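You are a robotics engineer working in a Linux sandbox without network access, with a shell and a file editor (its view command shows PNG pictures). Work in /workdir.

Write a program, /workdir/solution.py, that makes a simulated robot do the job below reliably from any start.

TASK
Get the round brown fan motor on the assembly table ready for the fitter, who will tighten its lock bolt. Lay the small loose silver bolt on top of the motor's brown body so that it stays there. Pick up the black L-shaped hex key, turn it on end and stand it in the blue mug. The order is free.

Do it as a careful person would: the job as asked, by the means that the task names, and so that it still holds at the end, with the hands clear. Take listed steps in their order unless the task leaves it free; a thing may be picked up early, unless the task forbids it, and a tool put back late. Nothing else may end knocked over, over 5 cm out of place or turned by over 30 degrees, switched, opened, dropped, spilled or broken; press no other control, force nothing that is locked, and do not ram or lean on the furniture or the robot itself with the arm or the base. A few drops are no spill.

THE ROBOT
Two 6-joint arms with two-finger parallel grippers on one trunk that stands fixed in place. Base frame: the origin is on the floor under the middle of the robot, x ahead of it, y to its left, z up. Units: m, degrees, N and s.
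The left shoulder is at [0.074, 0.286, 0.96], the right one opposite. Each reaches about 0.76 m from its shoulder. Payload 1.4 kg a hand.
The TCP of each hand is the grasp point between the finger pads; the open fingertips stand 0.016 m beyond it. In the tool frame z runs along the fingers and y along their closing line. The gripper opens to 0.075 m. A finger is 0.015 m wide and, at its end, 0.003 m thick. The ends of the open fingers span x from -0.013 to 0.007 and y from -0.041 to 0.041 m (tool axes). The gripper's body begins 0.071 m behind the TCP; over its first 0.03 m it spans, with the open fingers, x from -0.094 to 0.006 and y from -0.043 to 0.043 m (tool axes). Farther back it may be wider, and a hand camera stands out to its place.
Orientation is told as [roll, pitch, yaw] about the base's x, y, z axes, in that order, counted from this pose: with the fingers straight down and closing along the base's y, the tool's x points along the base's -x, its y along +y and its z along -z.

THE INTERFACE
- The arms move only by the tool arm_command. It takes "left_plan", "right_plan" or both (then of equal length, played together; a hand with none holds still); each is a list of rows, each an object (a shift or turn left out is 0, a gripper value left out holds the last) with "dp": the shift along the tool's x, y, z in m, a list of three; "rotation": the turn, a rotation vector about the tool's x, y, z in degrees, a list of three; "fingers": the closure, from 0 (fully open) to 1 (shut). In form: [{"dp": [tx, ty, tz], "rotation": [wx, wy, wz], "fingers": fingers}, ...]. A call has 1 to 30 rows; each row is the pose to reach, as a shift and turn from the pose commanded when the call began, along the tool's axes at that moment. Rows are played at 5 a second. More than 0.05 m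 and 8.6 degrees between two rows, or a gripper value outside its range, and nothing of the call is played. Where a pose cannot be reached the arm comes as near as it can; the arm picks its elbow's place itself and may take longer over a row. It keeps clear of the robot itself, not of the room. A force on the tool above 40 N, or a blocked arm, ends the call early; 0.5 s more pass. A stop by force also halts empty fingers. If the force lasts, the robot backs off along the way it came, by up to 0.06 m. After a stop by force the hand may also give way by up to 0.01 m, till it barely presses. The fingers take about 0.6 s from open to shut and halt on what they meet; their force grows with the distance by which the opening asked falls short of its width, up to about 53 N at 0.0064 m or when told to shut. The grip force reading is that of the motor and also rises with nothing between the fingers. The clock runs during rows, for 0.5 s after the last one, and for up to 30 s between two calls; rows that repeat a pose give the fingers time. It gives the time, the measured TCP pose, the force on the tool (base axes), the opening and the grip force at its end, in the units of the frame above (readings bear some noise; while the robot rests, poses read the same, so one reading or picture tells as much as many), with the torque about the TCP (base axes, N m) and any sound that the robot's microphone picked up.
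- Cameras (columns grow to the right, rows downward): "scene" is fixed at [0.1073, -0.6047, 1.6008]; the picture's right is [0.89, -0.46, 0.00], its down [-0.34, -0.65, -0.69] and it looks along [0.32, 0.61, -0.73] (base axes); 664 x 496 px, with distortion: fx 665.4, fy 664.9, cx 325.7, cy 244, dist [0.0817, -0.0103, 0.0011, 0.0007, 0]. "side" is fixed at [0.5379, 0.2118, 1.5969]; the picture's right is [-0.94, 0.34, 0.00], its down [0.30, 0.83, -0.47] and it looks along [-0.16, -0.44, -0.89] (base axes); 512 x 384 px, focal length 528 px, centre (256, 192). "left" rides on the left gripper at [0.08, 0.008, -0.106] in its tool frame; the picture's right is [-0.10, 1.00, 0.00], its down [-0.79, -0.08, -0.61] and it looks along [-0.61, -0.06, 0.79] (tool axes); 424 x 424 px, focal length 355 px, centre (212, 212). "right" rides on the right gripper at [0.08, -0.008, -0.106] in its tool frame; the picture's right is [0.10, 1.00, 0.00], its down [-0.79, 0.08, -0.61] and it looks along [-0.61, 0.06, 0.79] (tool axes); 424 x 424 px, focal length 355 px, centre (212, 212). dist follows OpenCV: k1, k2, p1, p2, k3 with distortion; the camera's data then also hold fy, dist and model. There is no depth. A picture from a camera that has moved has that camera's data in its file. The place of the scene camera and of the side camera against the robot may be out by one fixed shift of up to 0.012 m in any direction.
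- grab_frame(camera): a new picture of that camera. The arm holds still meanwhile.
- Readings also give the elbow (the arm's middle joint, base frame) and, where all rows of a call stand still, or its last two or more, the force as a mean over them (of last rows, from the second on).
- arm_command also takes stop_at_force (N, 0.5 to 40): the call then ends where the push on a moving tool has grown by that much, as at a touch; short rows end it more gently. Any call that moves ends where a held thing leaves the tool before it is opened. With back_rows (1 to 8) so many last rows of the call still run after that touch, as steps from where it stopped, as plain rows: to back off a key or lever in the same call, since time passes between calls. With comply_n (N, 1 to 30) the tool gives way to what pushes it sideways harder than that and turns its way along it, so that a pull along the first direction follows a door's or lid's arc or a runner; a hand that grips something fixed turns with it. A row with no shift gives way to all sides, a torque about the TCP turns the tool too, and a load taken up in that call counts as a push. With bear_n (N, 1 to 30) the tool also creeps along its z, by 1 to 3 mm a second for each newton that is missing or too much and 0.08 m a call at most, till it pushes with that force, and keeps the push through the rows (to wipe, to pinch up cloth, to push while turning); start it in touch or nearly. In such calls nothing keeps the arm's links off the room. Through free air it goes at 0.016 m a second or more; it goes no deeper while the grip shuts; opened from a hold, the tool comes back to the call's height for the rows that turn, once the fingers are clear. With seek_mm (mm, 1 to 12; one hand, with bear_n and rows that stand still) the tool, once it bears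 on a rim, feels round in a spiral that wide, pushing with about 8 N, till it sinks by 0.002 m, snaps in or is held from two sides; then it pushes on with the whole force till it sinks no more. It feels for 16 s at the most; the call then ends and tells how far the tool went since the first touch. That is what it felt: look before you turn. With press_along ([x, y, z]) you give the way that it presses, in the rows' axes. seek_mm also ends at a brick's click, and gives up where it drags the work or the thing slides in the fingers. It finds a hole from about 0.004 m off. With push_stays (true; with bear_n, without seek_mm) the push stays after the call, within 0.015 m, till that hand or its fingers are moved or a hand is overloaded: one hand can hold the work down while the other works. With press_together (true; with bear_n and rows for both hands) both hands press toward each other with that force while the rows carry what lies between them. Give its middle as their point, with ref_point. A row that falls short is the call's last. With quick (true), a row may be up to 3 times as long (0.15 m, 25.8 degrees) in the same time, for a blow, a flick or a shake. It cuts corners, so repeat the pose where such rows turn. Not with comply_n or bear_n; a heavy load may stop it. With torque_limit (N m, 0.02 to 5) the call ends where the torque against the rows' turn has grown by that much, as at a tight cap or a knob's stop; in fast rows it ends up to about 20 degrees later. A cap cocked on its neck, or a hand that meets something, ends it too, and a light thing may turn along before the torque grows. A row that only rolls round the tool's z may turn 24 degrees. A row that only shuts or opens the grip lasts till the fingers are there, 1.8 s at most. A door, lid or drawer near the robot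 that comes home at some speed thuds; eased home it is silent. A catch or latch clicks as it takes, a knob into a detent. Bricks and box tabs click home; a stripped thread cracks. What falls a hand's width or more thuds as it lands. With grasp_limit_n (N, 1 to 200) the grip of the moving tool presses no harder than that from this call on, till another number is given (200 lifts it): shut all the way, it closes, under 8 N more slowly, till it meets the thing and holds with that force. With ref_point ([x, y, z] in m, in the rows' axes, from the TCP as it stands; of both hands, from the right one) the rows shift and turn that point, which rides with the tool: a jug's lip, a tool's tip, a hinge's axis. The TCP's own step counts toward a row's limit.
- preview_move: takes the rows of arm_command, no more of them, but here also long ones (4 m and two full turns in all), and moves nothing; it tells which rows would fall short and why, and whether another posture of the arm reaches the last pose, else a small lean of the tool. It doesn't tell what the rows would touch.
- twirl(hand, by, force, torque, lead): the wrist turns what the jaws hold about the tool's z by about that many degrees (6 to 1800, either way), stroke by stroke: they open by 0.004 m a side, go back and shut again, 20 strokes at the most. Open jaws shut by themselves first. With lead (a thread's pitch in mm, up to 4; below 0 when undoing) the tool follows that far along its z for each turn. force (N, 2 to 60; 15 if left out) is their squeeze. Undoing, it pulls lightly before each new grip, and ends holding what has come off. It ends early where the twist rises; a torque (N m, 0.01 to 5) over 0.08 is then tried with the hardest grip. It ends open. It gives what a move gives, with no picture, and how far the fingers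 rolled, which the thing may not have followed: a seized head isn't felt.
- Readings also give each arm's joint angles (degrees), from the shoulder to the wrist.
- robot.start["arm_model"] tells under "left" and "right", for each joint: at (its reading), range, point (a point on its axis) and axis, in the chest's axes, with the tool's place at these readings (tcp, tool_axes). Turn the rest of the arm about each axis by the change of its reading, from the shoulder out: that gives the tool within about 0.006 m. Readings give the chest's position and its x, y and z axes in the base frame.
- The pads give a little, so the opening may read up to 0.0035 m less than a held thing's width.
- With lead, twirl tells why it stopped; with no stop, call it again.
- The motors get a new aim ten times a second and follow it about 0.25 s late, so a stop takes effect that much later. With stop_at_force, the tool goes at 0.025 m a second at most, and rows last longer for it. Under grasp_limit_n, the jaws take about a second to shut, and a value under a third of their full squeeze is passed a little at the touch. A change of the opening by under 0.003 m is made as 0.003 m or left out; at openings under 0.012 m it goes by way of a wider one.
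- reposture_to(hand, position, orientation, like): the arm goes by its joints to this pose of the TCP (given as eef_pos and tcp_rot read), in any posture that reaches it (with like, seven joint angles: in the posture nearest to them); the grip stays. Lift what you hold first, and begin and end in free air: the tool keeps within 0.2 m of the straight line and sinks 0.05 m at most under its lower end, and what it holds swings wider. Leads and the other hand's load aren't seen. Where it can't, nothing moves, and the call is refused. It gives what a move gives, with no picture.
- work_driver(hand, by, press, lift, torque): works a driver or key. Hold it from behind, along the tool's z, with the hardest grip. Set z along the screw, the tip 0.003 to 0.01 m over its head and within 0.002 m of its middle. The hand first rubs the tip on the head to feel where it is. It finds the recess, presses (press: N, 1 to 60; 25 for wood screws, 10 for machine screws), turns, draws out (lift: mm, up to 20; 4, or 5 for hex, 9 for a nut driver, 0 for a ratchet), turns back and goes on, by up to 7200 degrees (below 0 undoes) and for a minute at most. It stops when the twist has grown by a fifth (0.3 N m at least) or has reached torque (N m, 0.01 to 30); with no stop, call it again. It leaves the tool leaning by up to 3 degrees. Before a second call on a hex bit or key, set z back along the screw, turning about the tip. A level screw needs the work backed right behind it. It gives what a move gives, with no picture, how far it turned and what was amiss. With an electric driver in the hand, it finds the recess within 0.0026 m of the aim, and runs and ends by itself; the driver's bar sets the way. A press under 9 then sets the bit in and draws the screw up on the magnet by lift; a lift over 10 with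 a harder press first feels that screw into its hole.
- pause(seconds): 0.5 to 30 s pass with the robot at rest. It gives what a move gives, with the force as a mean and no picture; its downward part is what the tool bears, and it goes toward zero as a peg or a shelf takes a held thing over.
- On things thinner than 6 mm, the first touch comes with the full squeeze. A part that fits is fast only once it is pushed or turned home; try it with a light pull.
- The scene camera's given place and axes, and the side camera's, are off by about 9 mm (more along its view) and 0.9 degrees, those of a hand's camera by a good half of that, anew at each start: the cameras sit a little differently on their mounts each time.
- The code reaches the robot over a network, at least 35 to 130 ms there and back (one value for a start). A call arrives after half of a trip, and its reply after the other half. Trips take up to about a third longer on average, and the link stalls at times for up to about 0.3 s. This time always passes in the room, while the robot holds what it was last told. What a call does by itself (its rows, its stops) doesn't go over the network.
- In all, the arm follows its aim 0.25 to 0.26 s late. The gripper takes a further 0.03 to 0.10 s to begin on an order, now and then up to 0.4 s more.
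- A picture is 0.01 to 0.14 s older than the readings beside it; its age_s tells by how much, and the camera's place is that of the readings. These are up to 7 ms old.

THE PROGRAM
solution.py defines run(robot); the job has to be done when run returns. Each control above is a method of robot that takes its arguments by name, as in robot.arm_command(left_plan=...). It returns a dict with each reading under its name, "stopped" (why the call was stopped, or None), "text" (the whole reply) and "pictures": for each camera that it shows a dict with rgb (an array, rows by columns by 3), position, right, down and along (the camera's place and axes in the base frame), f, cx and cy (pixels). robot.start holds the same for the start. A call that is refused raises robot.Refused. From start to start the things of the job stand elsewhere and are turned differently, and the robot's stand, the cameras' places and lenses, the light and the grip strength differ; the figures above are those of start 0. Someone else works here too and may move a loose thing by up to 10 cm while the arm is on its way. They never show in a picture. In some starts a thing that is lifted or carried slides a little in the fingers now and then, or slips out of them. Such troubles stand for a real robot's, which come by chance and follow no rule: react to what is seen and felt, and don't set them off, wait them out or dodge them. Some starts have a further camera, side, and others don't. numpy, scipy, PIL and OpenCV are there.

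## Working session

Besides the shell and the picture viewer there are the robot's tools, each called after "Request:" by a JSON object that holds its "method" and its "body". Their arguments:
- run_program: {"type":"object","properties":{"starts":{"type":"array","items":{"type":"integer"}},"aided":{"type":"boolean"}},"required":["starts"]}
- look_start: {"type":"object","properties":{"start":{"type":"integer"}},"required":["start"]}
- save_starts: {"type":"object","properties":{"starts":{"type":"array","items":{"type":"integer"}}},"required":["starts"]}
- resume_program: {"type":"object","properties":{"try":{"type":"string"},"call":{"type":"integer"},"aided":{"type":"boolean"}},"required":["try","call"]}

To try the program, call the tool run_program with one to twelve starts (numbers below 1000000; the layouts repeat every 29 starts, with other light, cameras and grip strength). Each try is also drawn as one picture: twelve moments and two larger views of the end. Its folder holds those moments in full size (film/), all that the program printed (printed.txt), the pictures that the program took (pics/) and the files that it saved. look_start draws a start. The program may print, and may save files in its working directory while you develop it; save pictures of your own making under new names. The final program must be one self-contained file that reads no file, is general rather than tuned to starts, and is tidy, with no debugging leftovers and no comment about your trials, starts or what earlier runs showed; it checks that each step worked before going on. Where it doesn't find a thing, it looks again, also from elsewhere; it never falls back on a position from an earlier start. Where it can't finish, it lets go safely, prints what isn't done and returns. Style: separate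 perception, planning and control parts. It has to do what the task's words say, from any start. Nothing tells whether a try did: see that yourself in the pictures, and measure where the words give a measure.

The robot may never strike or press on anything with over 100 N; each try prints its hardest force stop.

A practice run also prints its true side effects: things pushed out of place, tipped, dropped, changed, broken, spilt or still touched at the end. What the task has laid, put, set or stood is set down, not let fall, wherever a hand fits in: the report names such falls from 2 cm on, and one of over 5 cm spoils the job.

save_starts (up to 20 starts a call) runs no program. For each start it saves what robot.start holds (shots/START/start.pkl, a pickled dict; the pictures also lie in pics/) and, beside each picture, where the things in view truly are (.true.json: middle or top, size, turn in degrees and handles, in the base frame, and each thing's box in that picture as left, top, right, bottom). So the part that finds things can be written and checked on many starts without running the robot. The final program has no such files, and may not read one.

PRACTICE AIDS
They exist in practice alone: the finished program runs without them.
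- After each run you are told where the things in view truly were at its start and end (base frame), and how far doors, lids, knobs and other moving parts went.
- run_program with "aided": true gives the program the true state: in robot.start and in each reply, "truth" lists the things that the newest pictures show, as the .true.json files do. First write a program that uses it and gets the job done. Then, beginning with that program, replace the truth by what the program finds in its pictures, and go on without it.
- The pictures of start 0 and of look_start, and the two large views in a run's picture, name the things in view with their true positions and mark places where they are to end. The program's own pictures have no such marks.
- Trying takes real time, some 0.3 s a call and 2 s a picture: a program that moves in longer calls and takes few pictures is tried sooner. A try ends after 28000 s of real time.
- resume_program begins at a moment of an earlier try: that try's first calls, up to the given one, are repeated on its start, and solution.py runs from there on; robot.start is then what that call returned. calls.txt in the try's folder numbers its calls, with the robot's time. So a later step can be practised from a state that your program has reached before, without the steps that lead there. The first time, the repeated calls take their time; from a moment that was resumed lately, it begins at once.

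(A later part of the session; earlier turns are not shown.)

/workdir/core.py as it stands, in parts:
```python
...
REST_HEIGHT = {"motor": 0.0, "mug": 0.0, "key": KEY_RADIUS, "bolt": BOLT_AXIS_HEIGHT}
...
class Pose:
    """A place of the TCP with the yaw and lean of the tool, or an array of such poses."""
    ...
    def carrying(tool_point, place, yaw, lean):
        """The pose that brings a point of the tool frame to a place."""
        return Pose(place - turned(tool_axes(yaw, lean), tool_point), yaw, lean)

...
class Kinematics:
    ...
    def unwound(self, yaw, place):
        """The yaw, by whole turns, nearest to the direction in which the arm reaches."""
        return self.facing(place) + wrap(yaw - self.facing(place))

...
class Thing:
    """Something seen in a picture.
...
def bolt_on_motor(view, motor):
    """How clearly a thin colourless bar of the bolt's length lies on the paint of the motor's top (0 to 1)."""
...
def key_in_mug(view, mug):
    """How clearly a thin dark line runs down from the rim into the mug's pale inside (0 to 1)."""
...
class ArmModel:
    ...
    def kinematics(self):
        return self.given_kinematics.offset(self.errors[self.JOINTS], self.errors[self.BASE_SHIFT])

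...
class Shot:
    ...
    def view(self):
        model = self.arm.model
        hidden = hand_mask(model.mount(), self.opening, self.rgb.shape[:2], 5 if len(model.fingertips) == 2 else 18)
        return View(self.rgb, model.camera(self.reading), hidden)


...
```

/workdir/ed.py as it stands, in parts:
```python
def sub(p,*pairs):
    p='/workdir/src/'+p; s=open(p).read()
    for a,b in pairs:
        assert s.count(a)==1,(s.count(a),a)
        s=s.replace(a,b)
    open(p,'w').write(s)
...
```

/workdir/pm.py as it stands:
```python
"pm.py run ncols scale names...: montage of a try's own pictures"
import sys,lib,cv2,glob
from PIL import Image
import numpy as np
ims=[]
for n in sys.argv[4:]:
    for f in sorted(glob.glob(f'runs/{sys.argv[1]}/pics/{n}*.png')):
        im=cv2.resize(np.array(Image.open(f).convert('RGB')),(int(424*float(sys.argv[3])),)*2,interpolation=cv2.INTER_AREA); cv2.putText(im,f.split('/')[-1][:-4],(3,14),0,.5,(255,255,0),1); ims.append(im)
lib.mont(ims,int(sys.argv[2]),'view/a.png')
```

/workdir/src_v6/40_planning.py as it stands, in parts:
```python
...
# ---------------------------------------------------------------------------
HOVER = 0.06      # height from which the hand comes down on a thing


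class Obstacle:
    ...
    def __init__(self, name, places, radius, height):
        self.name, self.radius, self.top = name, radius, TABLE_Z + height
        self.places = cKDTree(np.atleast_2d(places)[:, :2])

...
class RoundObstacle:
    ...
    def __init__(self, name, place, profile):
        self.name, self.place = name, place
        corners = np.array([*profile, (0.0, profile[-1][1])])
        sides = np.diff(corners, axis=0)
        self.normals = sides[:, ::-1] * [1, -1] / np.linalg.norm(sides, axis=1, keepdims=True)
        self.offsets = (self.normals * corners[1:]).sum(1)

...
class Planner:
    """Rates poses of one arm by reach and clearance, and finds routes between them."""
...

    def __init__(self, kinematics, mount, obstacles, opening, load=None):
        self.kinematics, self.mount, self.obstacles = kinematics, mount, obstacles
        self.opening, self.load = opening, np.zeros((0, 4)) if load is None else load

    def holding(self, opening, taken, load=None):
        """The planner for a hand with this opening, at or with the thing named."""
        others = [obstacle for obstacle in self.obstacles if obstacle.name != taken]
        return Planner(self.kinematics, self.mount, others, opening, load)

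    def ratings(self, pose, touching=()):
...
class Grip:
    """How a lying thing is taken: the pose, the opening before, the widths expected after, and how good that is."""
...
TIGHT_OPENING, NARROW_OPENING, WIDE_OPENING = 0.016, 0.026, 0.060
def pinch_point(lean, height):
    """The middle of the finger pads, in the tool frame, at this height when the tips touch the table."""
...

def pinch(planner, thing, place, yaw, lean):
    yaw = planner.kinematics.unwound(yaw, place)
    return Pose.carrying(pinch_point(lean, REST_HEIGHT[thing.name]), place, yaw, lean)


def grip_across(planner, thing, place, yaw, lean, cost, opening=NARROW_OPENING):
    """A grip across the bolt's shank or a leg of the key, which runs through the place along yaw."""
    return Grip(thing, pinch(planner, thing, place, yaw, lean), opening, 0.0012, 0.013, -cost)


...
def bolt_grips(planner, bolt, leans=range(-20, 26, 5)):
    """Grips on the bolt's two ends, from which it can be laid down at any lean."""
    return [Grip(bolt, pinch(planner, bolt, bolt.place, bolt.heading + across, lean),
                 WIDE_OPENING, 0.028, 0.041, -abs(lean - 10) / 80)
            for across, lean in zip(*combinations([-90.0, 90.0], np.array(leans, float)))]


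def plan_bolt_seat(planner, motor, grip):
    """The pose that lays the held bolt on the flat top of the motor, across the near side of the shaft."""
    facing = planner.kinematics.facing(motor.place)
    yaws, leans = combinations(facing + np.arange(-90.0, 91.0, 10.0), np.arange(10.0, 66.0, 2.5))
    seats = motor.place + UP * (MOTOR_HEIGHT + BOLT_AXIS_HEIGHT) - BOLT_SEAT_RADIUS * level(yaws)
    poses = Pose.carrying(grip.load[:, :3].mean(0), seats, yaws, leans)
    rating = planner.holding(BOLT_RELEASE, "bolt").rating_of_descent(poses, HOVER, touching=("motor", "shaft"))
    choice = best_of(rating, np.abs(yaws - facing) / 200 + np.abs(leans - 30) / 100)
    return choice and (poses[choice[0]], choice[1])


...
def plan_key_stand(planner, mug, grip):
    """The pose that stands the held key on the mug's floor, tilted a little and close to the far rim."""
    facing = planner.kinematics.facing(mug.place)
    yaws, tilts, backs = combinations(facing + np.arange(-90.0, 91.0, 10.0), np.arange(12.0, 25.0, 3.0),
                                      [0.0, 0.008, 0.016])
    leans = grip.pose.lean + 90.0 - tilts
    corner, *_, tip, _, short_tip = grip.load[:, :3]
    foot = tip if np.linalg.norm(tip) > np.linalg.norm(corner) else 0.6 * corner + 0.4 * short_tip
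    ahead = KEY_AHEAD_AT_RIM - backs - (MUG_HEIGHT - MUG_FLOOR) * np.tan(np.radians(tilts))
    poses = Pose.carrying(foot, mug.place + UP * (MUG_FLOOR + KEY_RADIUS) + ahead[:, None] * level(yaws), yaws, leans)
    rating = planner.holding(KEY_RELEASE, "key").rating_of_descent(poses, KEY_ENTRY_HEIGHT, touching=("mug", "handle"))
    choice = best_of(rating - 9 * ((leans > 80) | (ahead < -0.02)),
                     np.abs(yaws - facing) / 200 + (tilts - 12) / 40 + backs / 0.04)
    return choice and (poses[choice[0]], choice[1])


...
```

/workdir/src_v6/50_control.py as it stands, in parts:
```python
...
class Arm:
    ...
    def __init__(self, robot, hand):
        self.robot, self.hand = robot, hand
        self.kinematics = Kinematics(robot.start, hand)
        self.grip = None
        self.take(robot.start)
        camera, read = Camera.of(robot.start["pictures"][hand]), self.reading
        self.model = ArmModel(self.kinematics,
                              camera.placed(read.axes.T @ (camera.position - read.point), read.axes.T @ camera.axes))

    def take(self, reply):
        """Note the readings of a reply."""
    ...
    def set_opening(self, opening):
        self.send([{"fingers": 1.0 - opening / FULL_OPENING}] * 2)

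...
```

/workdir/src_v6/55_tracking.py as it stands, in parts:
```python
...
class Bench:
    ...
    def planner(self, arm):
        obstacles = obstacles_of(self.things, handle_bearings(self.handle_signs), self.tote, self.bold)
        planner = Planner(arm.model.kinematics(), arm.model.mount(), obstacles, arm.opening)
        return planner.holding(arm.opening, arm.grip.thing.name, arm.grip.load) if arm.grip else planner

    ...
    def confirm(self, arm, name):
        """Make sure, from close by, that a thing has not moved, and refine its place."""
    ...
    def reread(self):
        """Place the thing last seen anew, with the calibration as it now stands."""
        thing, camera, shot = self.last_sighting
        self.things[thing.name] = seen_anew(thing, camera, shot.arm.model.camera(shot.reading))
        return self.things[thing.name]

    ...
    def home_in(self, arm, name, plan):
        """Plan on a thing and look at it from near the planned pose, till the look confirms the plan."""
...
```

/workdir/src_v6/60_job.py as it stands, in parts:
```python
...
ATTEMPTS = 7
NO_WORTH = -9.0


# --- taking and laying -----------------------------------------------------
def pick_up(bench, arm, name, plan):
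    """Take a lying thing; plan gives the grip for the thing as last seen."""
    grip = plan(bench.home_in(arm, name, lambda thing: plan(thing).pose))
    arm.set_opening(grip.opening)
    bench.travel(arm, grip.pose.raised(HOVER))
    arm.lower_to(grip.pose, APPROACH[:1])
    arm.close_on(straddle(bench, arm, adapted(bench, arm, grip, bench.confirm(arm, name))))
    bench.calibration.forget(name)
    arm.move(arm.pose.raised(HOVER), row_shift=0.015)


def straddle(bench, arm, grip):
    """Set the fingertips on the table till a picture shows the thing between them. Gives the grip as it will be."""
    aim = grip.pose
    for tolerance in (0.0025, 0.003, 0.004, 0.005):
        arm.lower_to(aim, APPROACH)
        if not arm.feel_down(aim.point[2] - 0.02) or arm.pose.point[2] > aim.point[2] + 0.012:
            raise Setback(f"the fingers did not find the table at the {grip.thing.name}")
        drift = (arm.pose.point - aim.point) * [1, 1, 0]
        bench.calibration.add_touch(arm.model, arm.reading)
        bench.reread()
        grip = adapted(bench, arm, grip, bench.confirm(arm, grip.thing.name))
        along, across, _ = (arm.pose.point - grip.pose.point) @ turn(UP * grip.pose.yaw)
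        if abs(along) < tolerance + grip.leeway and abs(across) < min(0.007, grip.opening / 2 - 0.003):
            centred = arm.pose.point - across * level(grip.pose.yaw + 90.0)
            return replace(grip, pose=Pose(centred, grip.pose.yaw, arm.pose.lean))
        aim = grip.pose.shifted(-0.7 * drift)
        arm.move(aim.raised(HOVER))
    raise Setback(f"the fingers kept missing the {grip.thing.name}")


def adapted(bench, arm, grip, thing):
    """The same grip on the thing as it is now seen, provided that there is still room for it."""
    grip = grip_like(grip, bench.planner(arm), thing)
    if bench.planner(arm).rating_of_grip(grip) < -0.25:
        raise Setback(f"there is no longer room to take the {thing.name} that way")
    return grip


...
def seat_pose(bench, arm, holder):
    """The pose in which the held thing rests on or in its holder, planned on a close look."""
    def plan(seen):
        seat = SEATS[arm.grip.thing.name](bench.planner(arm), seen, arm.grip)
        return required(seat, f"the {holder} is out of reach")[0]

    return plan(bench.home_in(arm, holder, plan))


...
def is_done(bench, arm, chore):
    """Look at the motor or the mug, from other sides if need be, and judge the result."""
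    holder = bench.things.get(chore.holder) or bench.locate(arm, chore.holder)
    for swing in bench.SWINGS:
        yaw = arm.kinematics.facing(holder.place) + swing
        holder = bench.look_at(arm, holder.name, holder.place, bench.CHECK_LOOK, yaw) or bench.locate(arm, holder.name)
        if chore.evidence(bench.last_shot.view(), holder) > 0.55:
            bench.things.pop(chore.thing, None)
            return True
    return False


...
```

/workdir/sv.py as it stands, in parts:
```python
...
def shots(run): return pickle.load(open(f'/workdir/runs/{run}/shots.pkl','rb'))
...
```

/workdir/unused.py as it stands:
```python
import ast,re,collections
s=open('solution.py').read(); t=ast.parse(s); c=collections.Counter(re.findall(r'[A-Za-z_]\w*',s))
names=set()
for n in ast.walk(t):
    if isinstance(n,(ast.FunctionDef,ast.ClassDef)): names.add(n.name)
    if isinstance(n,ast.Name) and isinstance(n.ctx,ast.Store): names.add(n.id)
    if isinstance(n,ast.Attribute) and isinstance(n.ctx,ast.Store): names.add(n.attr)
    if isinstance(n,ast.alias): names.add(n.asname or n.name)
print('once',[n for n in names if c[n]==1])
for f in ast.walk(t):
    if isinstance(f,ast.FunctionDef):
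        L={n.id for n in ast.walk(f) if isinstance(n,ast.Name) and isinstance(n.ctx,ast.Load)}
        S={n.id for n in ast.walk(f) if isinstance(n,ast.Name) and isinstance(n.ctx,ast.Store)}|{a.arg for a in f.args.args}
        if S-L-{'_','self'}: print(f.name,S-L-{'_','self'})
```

View /workdir/view/a.png

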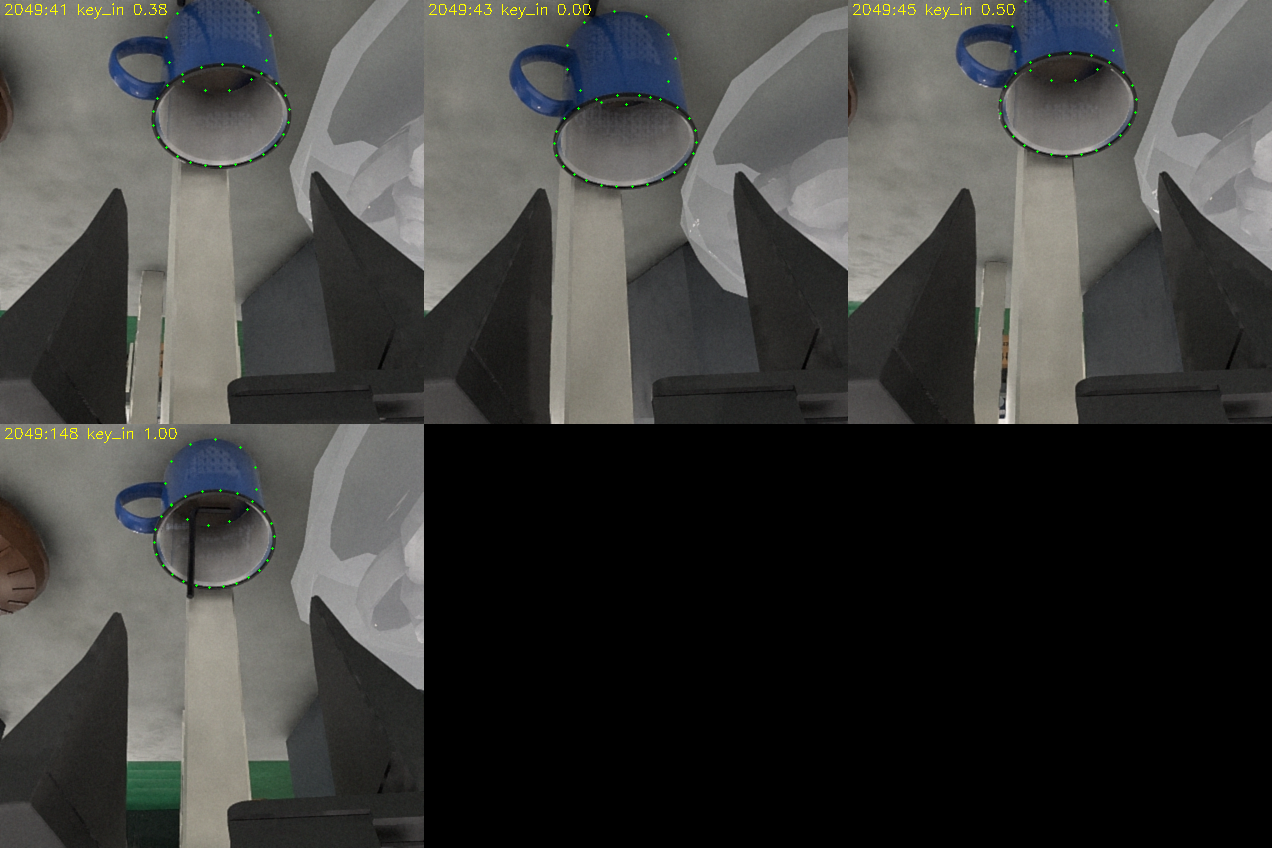

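```bash
cd /workdir && cat > ev3.py <<'EOF'
"evidence distributions, true against false"
import sys,glob,sv,os,lib,core
from core import *
from multiprocessing import Pool
def one(r):
    out=[]
    if not os.path.exists(r+'/shots.pkl'): return out
    S=sv.shots(r[5:])
    for d in S:
        T=d.get('truth',{})
        if not d['found'] or d.get('confirm') or d['opening']<.07: continue
        t=Thing('x',d['found'][0])
        if d['name'] in('key_in_mug','mug') and 'key' in T: out.append(('key',T['key'][0][2]>.80,round(key_in_mug(sv.view(d),t),2),r[5:],d['i'],d['name']))
        if d['name'] in('bolt_on_motor','motor') and 'bolt' in T: out.append(('bolt',T['bolt'][0][2]>.80,round(bolt_on_motor(sv.view(d),t),2),r[5:],d['i'],d['name']))
    return out
if __name__=='__main__':
    with Pool(2) as p: R=sum(p.map(one,sorted(sum((glob.glob(f'runs/{a}_*') for a in('016','017','019','020','021','022','023','025','027','028','029')),[]))),[])
    for n in('key','bolt'):
        T=sorted(r[2:] for r in R if r[0]==n and r[1]); F=sorted((r[2:] for r in R if r[0]==n and not r[1]),reverse=True)
        print(n,len(T),len(F)); print(' true',*T[:7],sep='\n   '); print(' false',*F[:7],sep='\n   ')
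EOF
export OMP_NUM_THREADS=1; python3 ev3.py
```

```text
key 91 217
 true
   (0.87, '023_start310', 77, 'key_in_mug')
   (0.88, '016_start179', 108, 'key_in_mug')
   (0.88, '017_start185', 78, 'key_in_mug')
   (0.88, '021_start277', 91, 'key_in_mug')
   (0.9, '017_start183', 52, 'key_in_mug')
   (0.9, '020_start233', 55, 'key_in_mug')
   (0.9, '020_start234', 143, 'key_in_mug')
 false
   (0.5, '029_start2049', 45, 'key_in_mug')
   (0.38, '029_start2049', 41, 'key_in_mug')
   (0.21, '022_start302', 17, 'mug')
   (0.21, '020_start234', 40, 'key_in_mug')
   (0.16, '021_start282', 66, 'mug')
   (0.16, '021_start282', 18, 'mug')
   (0.16, '017_start186', 16, 'mug')
bolt 89 106
 true
   (0.86, '021_start277', 141, 'bolt_on_motor')
   (1.0, '016_start165', 170, 'bolt_on_motor')
   (1.0, '016_start167', 102, 'bolt_on_motor')
   (1.0, '016_start174', 145, 'bolt_on_motor')
   (1.0, '016_start175', 91, 'bolt_on_motor')
   (1.0, '016_start176', 88, 'bolt_on_motor')
   (1.0, '016_start177', 124, 'bolt_on_motor')
 false
   (0.41, '017_start187', 129, 'motor')
   (0.38, '016_start165', 110, 'motor')
   (0.37, '021_start238', 65, 'motor')
   (0.36, '017_start189', 54, 'motor')
   (0.35, '025_start1018', 98, 'motor')
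   (0.34, '022_start294', 62, 'motor')
   (0.34, '020_start237', 62, 'motor')
```

```bash
cd /workdir && cat > e.py <<'EOF'
from ed import *
sub("60_job.py",("holder) > 0.55:","holder) > CLEAR_EVIDENCE:"),("NO_WORTH = -9.0\n","NO_WORTH = -9.0\nCLEAR_EVIDENCE = 0.68\n"))
EOF
python3 e.py && python3 build.py && python3 unused.py; awk 'length>120' solution.py | wc -l; wc -l solution.py; grep -n -i -E "open\(|pickle|import |truth|print|/workdir|trial|debug|todo" solution.py; python3 -m py_compile solution.py && md5sum solution.py; rm -rf src_v7; cp -r src src_v7
```

```text
once ['__getitem__']
0
2109 solution.py
6:from contextlib import contextmanager
7:from copy import copy
8:from dataclasses import dataclass, field, replace
9:from typing import Callable
11:import cv2
12:import numpy as np
13:from scipy import ndimage
14:from scipy.optimize import least_squares
15:from scipy.spatial import cKDTree
16:from scipy.spatial.transform import Rotation
1492:        print(f"Setback: {setback}")
2109:        print(f"Not done: {chore.wording}")
ac01f97b481d876b238d5f695f618e12  solution.py
```

Request:
{"method": "run_program", "body": {"starts": [5800,5801,5802,5803,5804,5805,5806,5807,5808,5809,5810,5811]}}

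```text
start 5800: the program ran to its end; ended at 228 s after 176 calls; force stops 0; side effects: none; picture: runs/030_start5800/film.png
truly, at the start (base frame, m): mounting bolt middle [0.499, -0.289, 0.784], turned 179.0 degrees; fan motor middle [0.469, -0.188, 0.837], turned 175.0 degrees; hex key middle [0.413, -0.058, 0.782], turned 179.0 degrees; mug top [0.61, -0.023, 0.784], turned 70.0 degrees; enamel mug middle [0.615, -0.009, 0.82], turned 70.0 degrees
truly, at the end (base frame, m): mounting bolt middle [0.446, -0.196, 0.839], turned -71.0 degrees; fan motor middle [0.469, -0.188, 0.837], turned 175.0 degrees; hex key middle [0.649, -0.006, 0.827], turned 29.0 degrees; mug top [0.61, -0.023, 0.784], turned 70.0 degrees; bale of parts middle [0.516, 0.567, 0.871], turned -93.0 degrees
Setback: the left arm was stopped: stopped in row 4 (left hand): the held thing left the tool; the commanded pose is now the measured one
Setback: the right arm was stopped: stopped in row 4 (right hand): the held thing left the tool; the commanded pose is now the measured one

start 5801: the program ran to its end; ended at 135 s after 104 calls; force stops 0; side effects: none; picture: runs/030_start5801/film.png
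truly, at the start (base frame, m): mounting bolt middle [0.343, -0.21, 0.784], turned -118.0 degrees; fan motor middle [0.515, -0.2, 0.837], turned 46.0 degrees; hex key middle [0.379, 0.044, 0.782], turned -85.0 degrees; enamel mug middle [0.554, -0.006, 0.82], turned 159.0 degrees
truly, at the end (base frame, m): mounting bolt middle [0.491, -0.207, 0.839], turned -79.0 degrees; fan motor middle [0.515, -0.2, 0.837], turned 46.0 degrees; hex key middle [0.595, -0.026, 0.82], turned -14.0 degrees; bale of parts middle [0.466, 0.567, 0.871], turned -93.0 degrees; parts tote middle [0.437, -0.82, 0.85], turned -91.0 degrees

start 5802: the program ran to its end; ended at 212 s after 166 calls; force stops 0; side effects: none; picture: runs/030_start5802/film.png
truly, at the start (base frame, m): mounting bolt middle [0.385, -0.265, 0.784], turned 4.0 degrees; fan motor middle [0.39, 0.019, 0.837], turned -13.0 degrees; hex key middle [0.377, 0.283, 0.782], turned -22.0 degrees; enamel mug middle [0.559, 0.165, 0.82], turned 75.0 degrees
truly, at the end (base frame, m): mounting bolt middle [0.375, 0.007, 0.839], turned 135.0 degrees; fan motor middle [0.39, 0.019, 0.837], turned -13.0 degrees; hex key middle [0.579, 0.141, 0.831], turned 177.0 degrees; bale of parts middle [0.516, 0.617, 0.871], turned -93.0 degrees; parts tote middle [0.487, -0.696, 0.85], turned -91.0 degrees
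Setback: the left arm was stopped: stopped in row 7 (left hand): the held thing left the tool; the commanded pose is now the measured one

start 5803: the program ran to its end; ended at 497 s after 411 calls; force stops 0; side effects: hexkey was dragged, not carried; picture: runs/030_start5803/film.png
truly, at the start (base frame, m): mounting bolt middle [0.415, -0.302, 0.784], turned 48.0 degrees; fan motor middle [0.431, -0.167, 0.837], turned -170.0 degrees; hex key middle [0.391, 0.188, 0.782], turned 8.0 degrees; enamel mug middle [0.486, 0.055, 0.82], turned -25.0 degrees; parts tote middle [0.532, -0.75, 0.85], turned -91.0 degrees
truly, at the end (base frame, m): mounting bolt middle [0.41, -0.176, 0.839], turned 110.0 degrees; fan motor middle [0.431, -0.167, 0.837], turned -169.0 degrees; hex key middle [0.391, 0.252, 0.782], turned 12.0 degrees; bale of parts middle [0.516, 0.517, 0.871], turned -93.0 degrees; parts tote middle [0.532, -0.75, 0.85], turned -91.0 degrees
Setback: the key is no longer where it was
Setback: the key is no longer where it was
Setback: the key is no longer where it was
Setback: the key is no longer where it was
Setback: the key is no longer where it was
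Setback: the key is no longer where it was
Setback: the key is no longer where it was
Setback: the key is no longer where it was
Setback: the key is no longer where it was
Setback: the key is no longer where it was
Setback: the key is no longer where it was
Setback: the key is no longer where it was
Setback: the key is no longer where it was
Setback: the key is no longer where it was
Not done: stand the hex key in the mug

start 5804: the program ran to its end; ended at 336 s after 255 calls; force stops 0; side effects: none; picture: runs/030_start5804/film.png
truly, at the start (base frame, m): mounting bolt middle [0.421, -0.377, 0.784], turned 117.0 degrees; fan motor middle [0.617, -0.257, 0.837], turned 173.0 degrees; hex key middle [0.407, -0.04, 0.782], turned -38.0 degrees; enamel mug middle [0.553, 0.129, 0.82], turned 144.0 degrees
truly, at the end (base frame, m): mounting bolt middle [0.595, -0.258, 0.839], turned 94.0 degrees; fan motor middle [0.617, -0.257, 0.837], turned 173.0 degrees; hex key middle [0.584, 0.135, 0.831], turned -153.0 degrees; bale of parts middle [0.516, 0.567, 0.871], turned -93.0 degrees
Setback: the key is no longer where it was
Setback: the left arm was stopped: stopped in row 13 (left hand): the held thing left the tool; the commanded pose is now the measured one
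Setback: the right arm was stopped: stopped in row 3 (right hand): the held thing left the tool; the commanded pose is now the measured one

start 5805: the program ran to its end; ended at 210 s after 146 calls; force stops 0; side effects: none; picture: runs/030_start5805/film.png
truly, at the start (base frame, m): mounting bolt middle [0.423, -0.317, 0.784], turned 128.0 degrees; fan motor middle [0.571, -0.126, 0.837], turned -74.0 degrees; hex key middle [0.421, -0.016, 0.782], turned -90.0 degrees; mug top [0.645, 0.13, 0.784], turned -95.0 degrees; parts tote middle [0.537, -0.731, 0.85], turned -91.0 degrees; enamel mug middle [0.644, 0.115, 0.82], turned -95.0 degrees
truly, at the end (base frame, m): mounting bolt middle [0.551, -0.131, 0.839], turned 108.0 degrees; fan motor middle [0.571, -0.126, 0.837], turned -74.0 degrees; hex key middle [0.659, 0.142, 0.828], turned -148.0 degrees; mug top [0.645, 0.13, 0.784], turned -95.0 degrees; bale of parts middle [0.566, 0.617, 0.871], turned -93.0 degrees; parts tote middle [0.537, -0.731, 0.85], turned -91.0 degrees
Setback: the key is no longer where it was
Setback: the right arm was stopped: stopped in row 4 (right hand): the held thing left the tool; the commanded pose is now the measured one

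start 5806: the program ran to its end; ended at 135 s after 102 calls; force stops 0; side effects: none; picture: runs/030_start5806/film.png
truly, at the start (base frame, m): mounting bolt middle [0.563, -0.161, 0.784], turned -14.0 degrees; fan motor middle [0.517, -0.022, 0.837], turned 37.0 degrees; hex key middle [0.375, 0.218, 0.782], turned 114.0 degrees; mug top [0.563, 0.23, 0.784], turned -159.0 degrees; enamel mug middle [0.549, 0.225, 0.82], turned -159.0 degrees; parts tote middle [0.537, -0.611, 0.85], turned -91.0 degrees
truly, at the end (base frame, m): mounting bolt middle [0.496, -0.035, 0.839], turned -56.0 degrees; fan motor middle [0.517, -0.022, 0.837], turned 37.0 degrees; hex key middle [0.588, 0.227, 0.83], turned 175.0 degrees; mug top [0.563, 0.23, 0.784], turned -160.0 degrees; parts tote middle [0.537, -0.611, 0.85], turned -91.0 degrees; bale of parts middle [0.566, 0.617, 0.871], turned -93.0 degrees

start 5807: the program ran to its end; ended at 145 s after 102 calls; force stops 0; side effects: none; picture: runs/030_start5807/film.png
truly, at the start (base frame, m): mounting bolt middle [0.394, -0.294, 0.784], turned 140.0 degrees; fan motor middle [0.577, -0.017, 0.837], turned -135.0 degrees; hex key middle [0.44, 0.052, 0.782], turned -92.0 degrees; enamel mug middle [0.56, 0.182, 0.82], turned 9.0 degrees
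truly, at the end (base frame, m): mounting bolt middle [0.558, -0.025, 0.839], turned 119.0 degrees; fan motor middle [0.577, -0.017, 0.837], turned -135.0 degrees; hex key middle [0.575, 0.183, 0.82], turned 0.0 degrees; bale of parts middle [0.566, 0.517, 0.871], turned -93.0 degrees; parts tote middle [0.537, -0.713, 0.85], turned -91.0 degrees

start 5808: the program ran to its end; ended at 127 s after 100 calls; force stops 0; side effects: none; picture: runs/030_start5808/film.png
truly, at the start (base frame, m): mounting bolt middle [0.34, -0.495, 0.784], turned 28.0 degrees; fan motor middle [0.475, -0.34, 0.837], turned -17.0 degrees; hex key middle [0.384, -0.006, 0.782], turned 175.0 degrees; mug top [0.581, 0.124, 0.784], turned -146.0 degrees; bale of parts middle [0.516, 0.567, 0.871], turned -93.0 degrees; enamel mug middle [0.569, 0.115, 0.82], turned -146.0 degrees
truly, at the end (base frame, m): mounting bolt middle [0.451, -0.339, 0.839], turned 83.0 degrees; fan motor middle [0.475, -0.34, 0.837], turned -17.0 degrees; hex key middle [0.596, 0.131, 0.826], turned -137.0 degrees; mug top [0.581, 0.124, 0.784], turned -146.0 degrees; bale of parts middle [0.516, 0.567, 0.871], turned -93.0 degrees

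start 5809: the program ran to its end; ended at 162 s after 117 calls; force stops 0; side effects: none; picture: runs/030_start5809/film.png
truly, at the start (base frame, m): mounting bolt middle [0.374, -0.397, 0.784], turned 90.0 degrees; fan motor middle [0.572, -0.231, 0.837], turned 29.0 degrees; hex key middle [0.35, -0.032, 0.782], turned 13.0 degrees; bale of parts middle [0.516, 0.567, 0.871], turned -93.0 degrees; enamel mug middle [0.572, 0.092, 0.82], turned 11.0 degrees
truly, at the end (base frame, m): mounting bolt middle [0.548, -0.233, 0.839], turned 99.0 degrees; fan motor middle [0.572, -0.231, 0.837], turned 29.0 degrees; hex key middle [0.58, 0.081, 0.831], turned 154.0 degrees; bale of parts middle [0.516, 0.567, 0.871], turned -93.0 degrees
Setback: the key is no longer where it was

start 5810: the program ran to its end; ended at 126 s after 100 calls; force stops 0; side effects: none; picture: runs/030_start5810/film.png
truly, at the start (base frame, m): mounting bolt middle [0.419, -0.394, 0.784], turned 80.0 degrees; fan motor middle [0.624, -0.244, 0.837], turned 41.0 degrees; hex key middle [0.39, -0.003, 0.782], turned -6.0 degrees; mug top [0.644, 0.082, 0.784], turned 1.0 degrees; enamel mug middle [0.659, 0.082, 0.82], turned 1.0 degrees
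truly, at the end (base frame, m): mounting bolt middle [0.6, -0.245, 0.839], turned 97.0 degrees; fan motor middle [0.624, -0.244, 0.837], turned 41.0 degrees; hex key middle [0.668, 0.101, 0.82], turned 52.0 degrees; mug top [0.644, 0.082, 0.784], turned 0.0 degrees; bale of parts middle [0.566, 0.567, 0.871], turned -93.0 degrees

start 5811: the program ran to its end; ended at 163 s after 117 calls; force stops 0; side effects: none; picture: runs/030_start5811/film.png
truly, at the start (base frame, m): mounting bolt middle [0.464, -0.374, 0.784], turned -107.0 degrees; fan motor middle [0.573, -0.084, 0.837], turned -177.0 degrees; hex key middle [0.338, -0.067, 0.782], turned 128.0 degrees; mug top [0.487, 0.156, 0.784], turned 110.0 degrees; enamel mug middle [0.482, 0.17, 0.82], turned 110.0 degrees
truly, at the end (base frame, m): mounting bolt middle [0.554, -0.092, 0.839], turned -67.0 degrees; fan motor middle [0.573, -0.084, 0.837], turned -177.0 degrees; hex key middle [0.503, 0.182, 0.82], turned 69.0 degrees; mug top [0.487, 0.156, 0.784], turned 110.0 degrees; bale of parts middle [0.516, 0.517, 0.871], turned -93.0 degrees; parts tote middle [0.487, -0.791, 0.85], turned -91.0 degrees
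Setback: the key is no longer where it was
```

```bash
cd /workdir; ls runs/030_start5803/pics | grep png | head -40 | tr '\n' ' '; python3 pm.py 030_start5803 4 .75 $(ls runs/030_start5803/pics | grep png | sed -n 11,22p | sed 's/.png//')
```

```text
000_left.png 000_right.png 000_scene.png 000_side.png 002_left.png 004_left.png 007_left.png 009_left.png 013_right.png 015_right.png 020_left.png 023_left.png 025_left.png 030_left.png 037_left.png 040_left.png 044_left.png 049_left.png 053_left.png 061_left.png 070_left.png 072_left.png 075_left.png 079_left.png 084_left.png 092_left.png 100_left.png 102_left.png 105_left.png 109_left.png 114_left.png 122_left.png 130_left.png 132_left.png 135_left.png 139_left.png 143_left.png 151_left.png 159_left.png 161_left.png 
```

View /workdir/view/a.png

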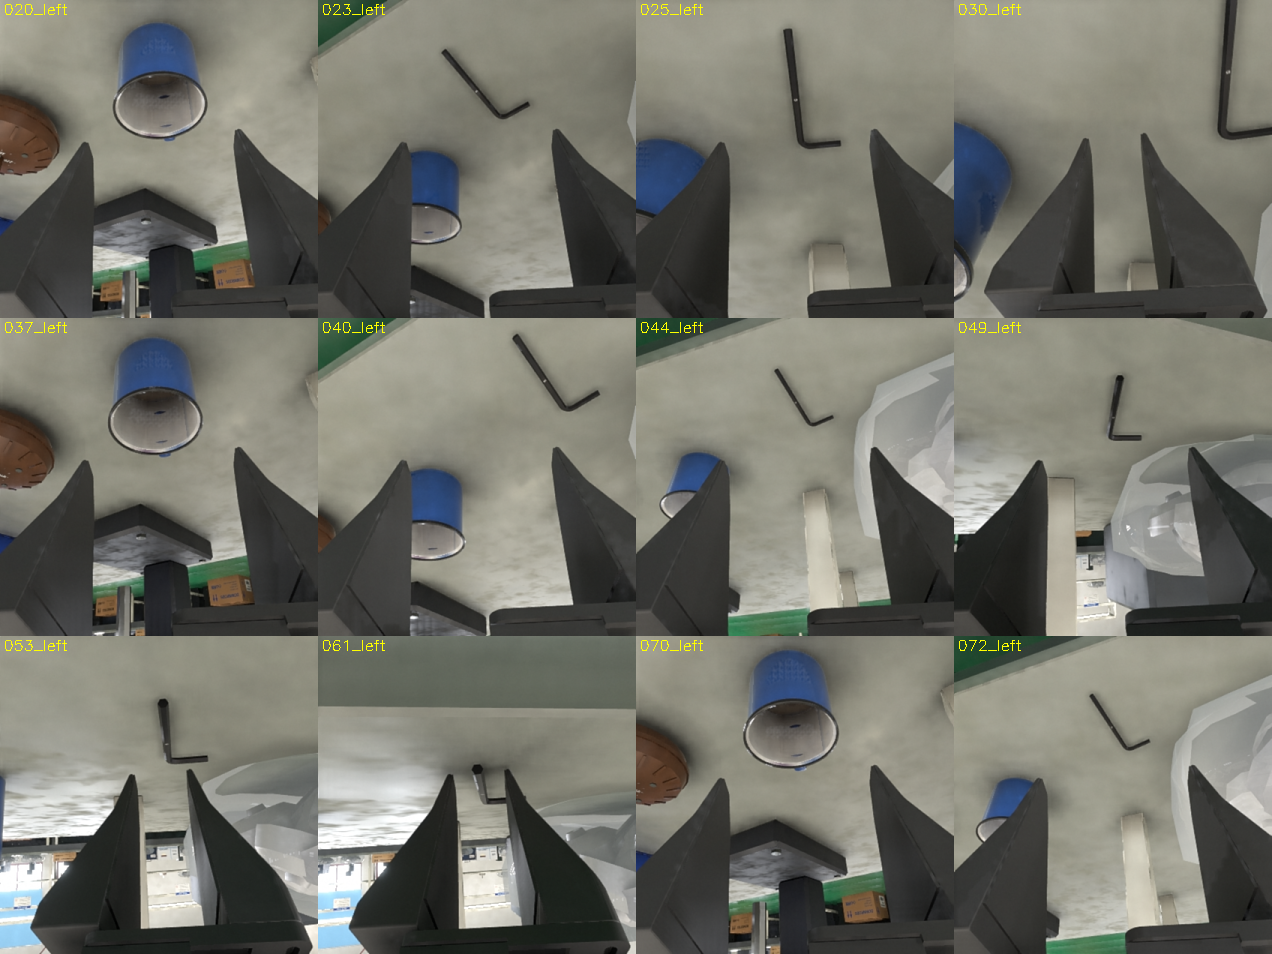

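```bash
cd /workdir && cat > e.py <<'EOF'
from ed import *
sub("40_planning.py",
("""HOVER = 0.06      # height from which the hand comes down on a thing
""","""HOVER = 0.06      # height from which the hand comes down on a thing
GRAZING_LEAN = 33.0      # from here on, the camera of a hand on the table is too low to make out a lying thing
"""),
("""    def __init__(self, kinematics, mount, obstacles, opening, load=None):
        self.kinematics, self.mount, self.obstacles = kinematics, mount, obstacles
""","""    def __init__(self, kinematics, mount, obstacles, opening, load=None, tried=()):
        self.kinematics, self.mount, self.obstacles, self.tried = kinematics, mount, obstacles, tried
"""),
("""        return Planner(self.kinematics, self.mount, others, opening, load)
""",'''        return Planner(self.kinematics, self.mount, others, opening, load, self.tried)

    def staleness(self, pose):
        """The cost of a pose like others that the hand has gone for; once may be chance, so that is free."""
        alike = sum((np.linalg.norm(pose.point - other.point, axis=-1) < 0.02) & (np.abs(pose.yaw - other.yaw) < 20)
                    & (np.abs(pose.lean - other.lean) < 15) for other in self.tried)
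        return 0.5 * np.maximum(alike - 1, 0)
'''),
("""def pinch(planner, thing, place, yaw, lean):
    yaw = planner.kinematics.unwound(yaw, place)
    return Pose.carrying(pinch_point(lean, REST_HEIGHT[thing.name]), place, yaw, lean)
""","""def pinch(planner, thing, place, yaw, lean, opening, widths, cost):
    pose = Pose.carrying(pinch_point(lean, REST_HEIGHT[thing.name]), place, planner.kinematics.unwound(yaw, place), lean)
    return Grip(thing, pose, opening, *widths, -cost - planner.staleness(pose) - 0.2 * (lean > GRAZING_LEAN))
"""),
("""    return Grip(thing, pinch(planner, thing, place, yaw, lean), opening, 0.0012, 0.013, -cost)
""","""    return pinch(planner, thing, place, yaw, lean, opening, (0.0012, 0.013), cost)
"""),
("""    return [Grip(bolt, pinch(planner, bolt, bolt.place, bolt.heading + across, lean),
                 WIDE_OPENING, 0.028, 0.041, -abs(lean - 10) / 80)
""","""    return [pinch(planner, bolt, bolt.place, bolt.heading + across, lean, WIDE_OPENING, (0.028, 0.041),
                  abs(lean - 10) / 80)
"""),
("""np.abs(yaws - facing) / 200 + np.abs(leans - 30) / 100)""","""np.abs(yaws - facing) / 200 + np.abs(leans - 30) / 100 + planner.staleness(poses))"""),
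("""(tilts - 12) / 40 + backs / 0.04)""","""(tilts - 12) / 40 + backs / 0.04 + planner.staleness(poses))"""))
sub("40_planning.py",
("""    pose = Pose.carrying(pinch_point(lean, REST_HEIGHT[thing.name]), place, planner.kinematics.unwound(yaw, place), lean)
""","""    yaw = planner.kinematics.unwound(yaw, place)
    pose = Pose.carrying(pinch_point(lean, REST_HEIGHT[thing.name]), place, yaw, lean)
"""))
sub("50_control.py",("        self.grip = None\n        self.take(robot.start)","        self.grip, self.tried = None, []\n        self.take(robot.start)"))
sub("55_tracking.py",("obstacles, arm.opening)","obstacles, arm.opening, tried=arm.tried)"))
sub("60_job.py",
("""    arm.set_opening(grip.opening)
    bench.travel""","""    arm.tried.append(grip.pose)
    arm.set_opening(grip.opening)
    bench.travel"""),
("""        bench.reread()
        grip = adapted(bench, arm, grip, bench.confirm(arm, grip.thing.name))
""","""        thing = bench.reread()
        grip = adapted(bench, arm, grip, thing if aim.lean > GRAZING_LEAN else bench.confirm(arm, thing.name))
"""),
("till a picture shows the thing between them","till the thing lies between them"),
("""    return plan(bench.home_in(arm, holder, plan))
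""","""    pose = plan(bench.home_in(arm, holder, plan))
    arm.tried.append(pose)
    return pose
"""))
EOF
python3 e.py && python3 build.py res && awk 'length>120 {print FILENAME": "FNR}' src/[0-9]*.py; echo 5803 > res.txt; sed -n 26,36p runs/030_start5803/calls.txt
```

```text
26 40.2 s arm_command
27 41.0 s arm_command
28 42.9 s arm_command
29 44.1 s arm_command
30 46.7 s arm_command
31 46.7 s grab_frame
32 48.4 s arm_command
33 48.4 s grab_frame
34 54.5 s arm_command
35 55.7 s arm_command
36 55.7 s grab_frame
```

Request:
{"method": "save_starts", "body": {"starts": [5803]}}

```text
shots/5803: start.pkl, pics/000_scene.true.json, pics/000_right.true.json, pics/000_left.true.json, pics/000_side.true.json
```

Request:
{"method": "resume_program", "body": {"try": "030_start5803", "call": 36, "aided": true}}

```text
start 5803: the program ran to its end; ended at 258 s after 166 calls; force stops 0; side effects: none; picture: runs/032_start5803/film.png
truly, at the start (base frame, m): mounting bolt middle [0.415, -0.302, 0.784], turned 48.0 degrees; fan motor middle [0.431, -0.167, 0.837], turned -170.0 degrees; hex key middle [0.391, 0.188, 0.782], turned 8.0 degrees; enamel mug middle [0.486, 0.055, 0.82], turned -25.0 degrees; parts tote middle [0.532, -0.75, 0.85], turned -91.0 degrees
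truly, at the end (base frame, m): mounting bolt middle [0.413, -0.175, 0.839], turned 110.0 degrees; fan motor middle [0.431, -0.167, 0.837], turned -169.0 degrees; hex key middle [0.492, 0.047, 0.831], turned 138.0 degrees; bale of parts middle [0.516, 0.517, 0.871], turned -93.0 degrees; parts tote middle [0.532, -0.75, 0.85], turned -91.0 degrees
Setback: the left arm was stopped: stopped in row 1 (left hand): the held thing left the tool; the commanded pose is now the measured one
```

```bash
cd /workdir && cut -c1-140 runs/032_start5803/trace.txt | head -62
```

```text
13 post [0.592 0.212 0.78 ] h0 s1.53
13 survey 
     motor [ 0.432 -0.167  0.778] h0 s0.88 err[ 1. -0. -2.] 
     mug [0.47  0.06  0.779] h0 s0.91 err[-2. -2. -1.] 
     key [0.433 0.243 0.783] h-168 s1.00 err[-5. -3.  1.] 
     bolt [ 0.416 -0.302  0.784] h51 s1.00 err[1. 0. 0.] 
     post [0.592 0.212 0.78 ] h0 s1.53 tote 115 -0.4999999999999999
17 glance left mug [0.47  0.062 0.78 ] h0 s0.99 err[-1. -0. -0.] (0.409 0.098 0.970 y-30 l21) mis13 n3 t2
19 glance left key [0.435 0.247 0.783] h-168 s1.00 err[-3.  1.  1.] (0.301 0.259 0.987 y-11 l10) mis15 n3 t2
19 post [0.596 0.216 0.78 ] h0 s1.53
21 glance left key [0.435 0.247 0.783] h-168 s1.00 err[-3.  1.  1.] (0.297 0.262 0.988 y-11 l9) mis16 n3 t2
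24 glance left key [0.435 0.247 0.783] h-167 s1.00 err[-3.  1.  1.] (0.317 0.214 0.859 y23 l35) mis16 n3 t2
27 lower (0.348 0.227 0.796 y13 l40) miss [-1.3  1.6 34.7]
28 confirm key [0.433 0.246 0.783] h-168 s1.00 err[-4. -0.  1.] shift [-1.3 -1.   0. ]
32 lower (0.346 0.227 0.796 y12 l40) miss [0.6 0.  7.8]
34 feel True miss [ 1.2  0.1 -0.7] F [-3.4 -0.4  8.3] w 0.0264
34 along 0.2 key
35 closed left key 0.0043 rev 0 worth 0.15 (0.347 0.227 0.796 y12 l40)
37 SETBACK the left arm was stopped: stopped in row 1 (left hand): the held thing left the tool; the commanded pose is now the measured one
43 glance left mug [0.47  0.06  0.781] h0 s0.99 err[-2. -2.  1.] (0.410 0.105 0.967 y-30 l21) mis17 n3 t2
45 glance left key [0.42  0.236 0.783] h-168 s1.00 err[-9. 29.  1.] (0.278 0.247 0.956 y-15 l10) mis17 n4 t2
45 post [0.596 0.212 0.78 ] h0 s1.49
47 glance left key [0.42  0.236 0.783] h-168 s1.00 err[-9. 30.  1.] (0.279 0.254 0.988 y-14 l9) mis18 n4 t2
51 glance left key [0.422 0.233 0.783] h-168 s1.00 err[-7. 27.  1.] (0.313 0.203 0.870 y22 l30) mis20 n4 t2
54 lower (0.336 0.216 0.797 y12 l30) miss [ 0.3 -1.9 34.6]
55 confirm key [0.421 0.234 0.783] h-168 s1.00 err[-8. 28.  1.] shift [-1.1  0.9  0. ]
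59 lower (0.335 0.216 0.797 y12 l30) miss [-3.   0.6  6.9]
61 feel True miss [ 0.9 -0.1 -0.2] F [-1.1  0.5  5.4] w 0.0264
62 confirm key [0.42  0.234 0.783] h-169 s1.00 err[-9. 28.  1.] shift [-1.3 -0.1  0. ]
62 along 2.0 key
63 closed left key 0.0043 rev 0 worth 0.44 (0.336 0.218 0.797 y11 l30)
69 lower (0.363 0.134 0.797 y40 l30) miss [ 0.9 -1.2  8.1]
71 feel True miss [ 0.9 -0.8 -0.5] F [-0.6  0.6  5.5] w 0.0043
76 laid on table key (0.363 0.134 0.797 y40 l30)
78 glance left mug [0.471 0.062 0.781] h0 s1.00 err[-1. -0.  1.] (0.408 0.102 0.966 y-30 l21) mis21 n4 t2
80 glance left key [0.431 0.189 0.783] h-140 s1.00 err[-20.  22.   1.] (0.350 0.181 0.924 y-23 l9) mis21 n5 t2
80 post [0.596 0.212 0.78 ] h0 s1.49
83 glance left key [0.433 0.191 0.783] h-140 s1.00 err[-18.  24.   1.] (0.400 0.161 0.873 y-130 l-0) mis24 n5 t2
86 lower (0.369 0.138 0.796 y-140 l-8) miss [ 1.8 -3.3 41.1]
87 confirm key [0.433 0.191 0.783] h-140 s1.00 err[-18.  23.   1.] shift [-0.1 -0.1  0. ]
91 lower (0.369 0.138 0.796 y-140 l-8) miss [ 0.2 -0.2 10. ]
93 feel True miss [ 0.4 -0.5 -0.5] F [-0.3 -0.8  4.7] w 0.0257
94 confirm key [0.432 0.192 0.783] h-140 s1.00 err[-19.  24.   1.] shift [-0.7  0.8  0. ]
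94 along 0.0 key
95 closed left key 0.0043 rev 0 worth 1.0 (0.369 0.138 0.796 y-140 l-8)
98 glance left mug [0.471 0.059 0.78 ] h0 s0.85 err[-1. -3.  0.] (0.425 0.087 0.927 y-29 l35) mis26 n5 t2
102 lower (0.463 0.048 0.871 y-29 l70) miss [ 0.3  0.4 89.1]
105 feel False miss [ 1.3 -0.4 47.1] F [ 0.7 -0.5  3.1] w 0.0043
106 lower (0.463 0.048 0.871 y-29 l70) miss [ 0.  -0.2 29.5]
108 lower (0.470 0.044 0.871 y-29 l70) miss [-0.  -0.7 10.9]
110 feel True miss [ 7.7 -5.2 -1.6] F [-1.4  1.3  4.3] w 0.0043
111 wall True [31. 31. 31.] [31. 31. 31.] [[0.492, 0.05, 0.831], 153.0, 99, [0.784, 0.878]]
120 glance left mug [0.472 0.061 0.78 ] h0 s0.90 err[ 1. -1.  0.] (0.450 0.071 0.937 y-30 l15) mis27 n5 t2
120 key_in_mug 1.0 [[0.492, 0.047, 0.831], 138.0, 100, [0.783, 0.879]]
124 glance right motor [ 0.432 -0.167  0.779] h0 s0.92 err[ 1. -0. -1.] (0.340 -0.211 0.964 y19 l19) mis30 n5 t2
126 glance right bolt [ 0.415 -0.304  0.784] h49 s1.00 err[ 0. -2.  0.] (0.381 -0.302 0.901 y-0 l10) mis30 n6 t2
126 post [0.596 0.212 0.78 ] h0 s1.46
128 glance right bolt [ 0.416 -0.304  0.784] h49 s1.00 err[ 1. -2.  0.] (0.428 -0.317 0.828 y-41 l10) mis30 n6 t2
131 lower (0.414 -0.302 0.797 y-41 l10) miss [-2.8 -0.9 40.5]
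132 confirm bolt [ 0.415 -0.302  0.784] h48 s1.00 err[-0.  0.  0.] shift [-0.7  2.1  0. ]
136 lower (0.413 -0.300 0.797 y-42 l10) miss [ 0.5 -0.3  8.2]
138 feel True miss [ 1.1 -0.3 -1. ] F [ 0.4 -0.2  4.9] w 0.0601
```

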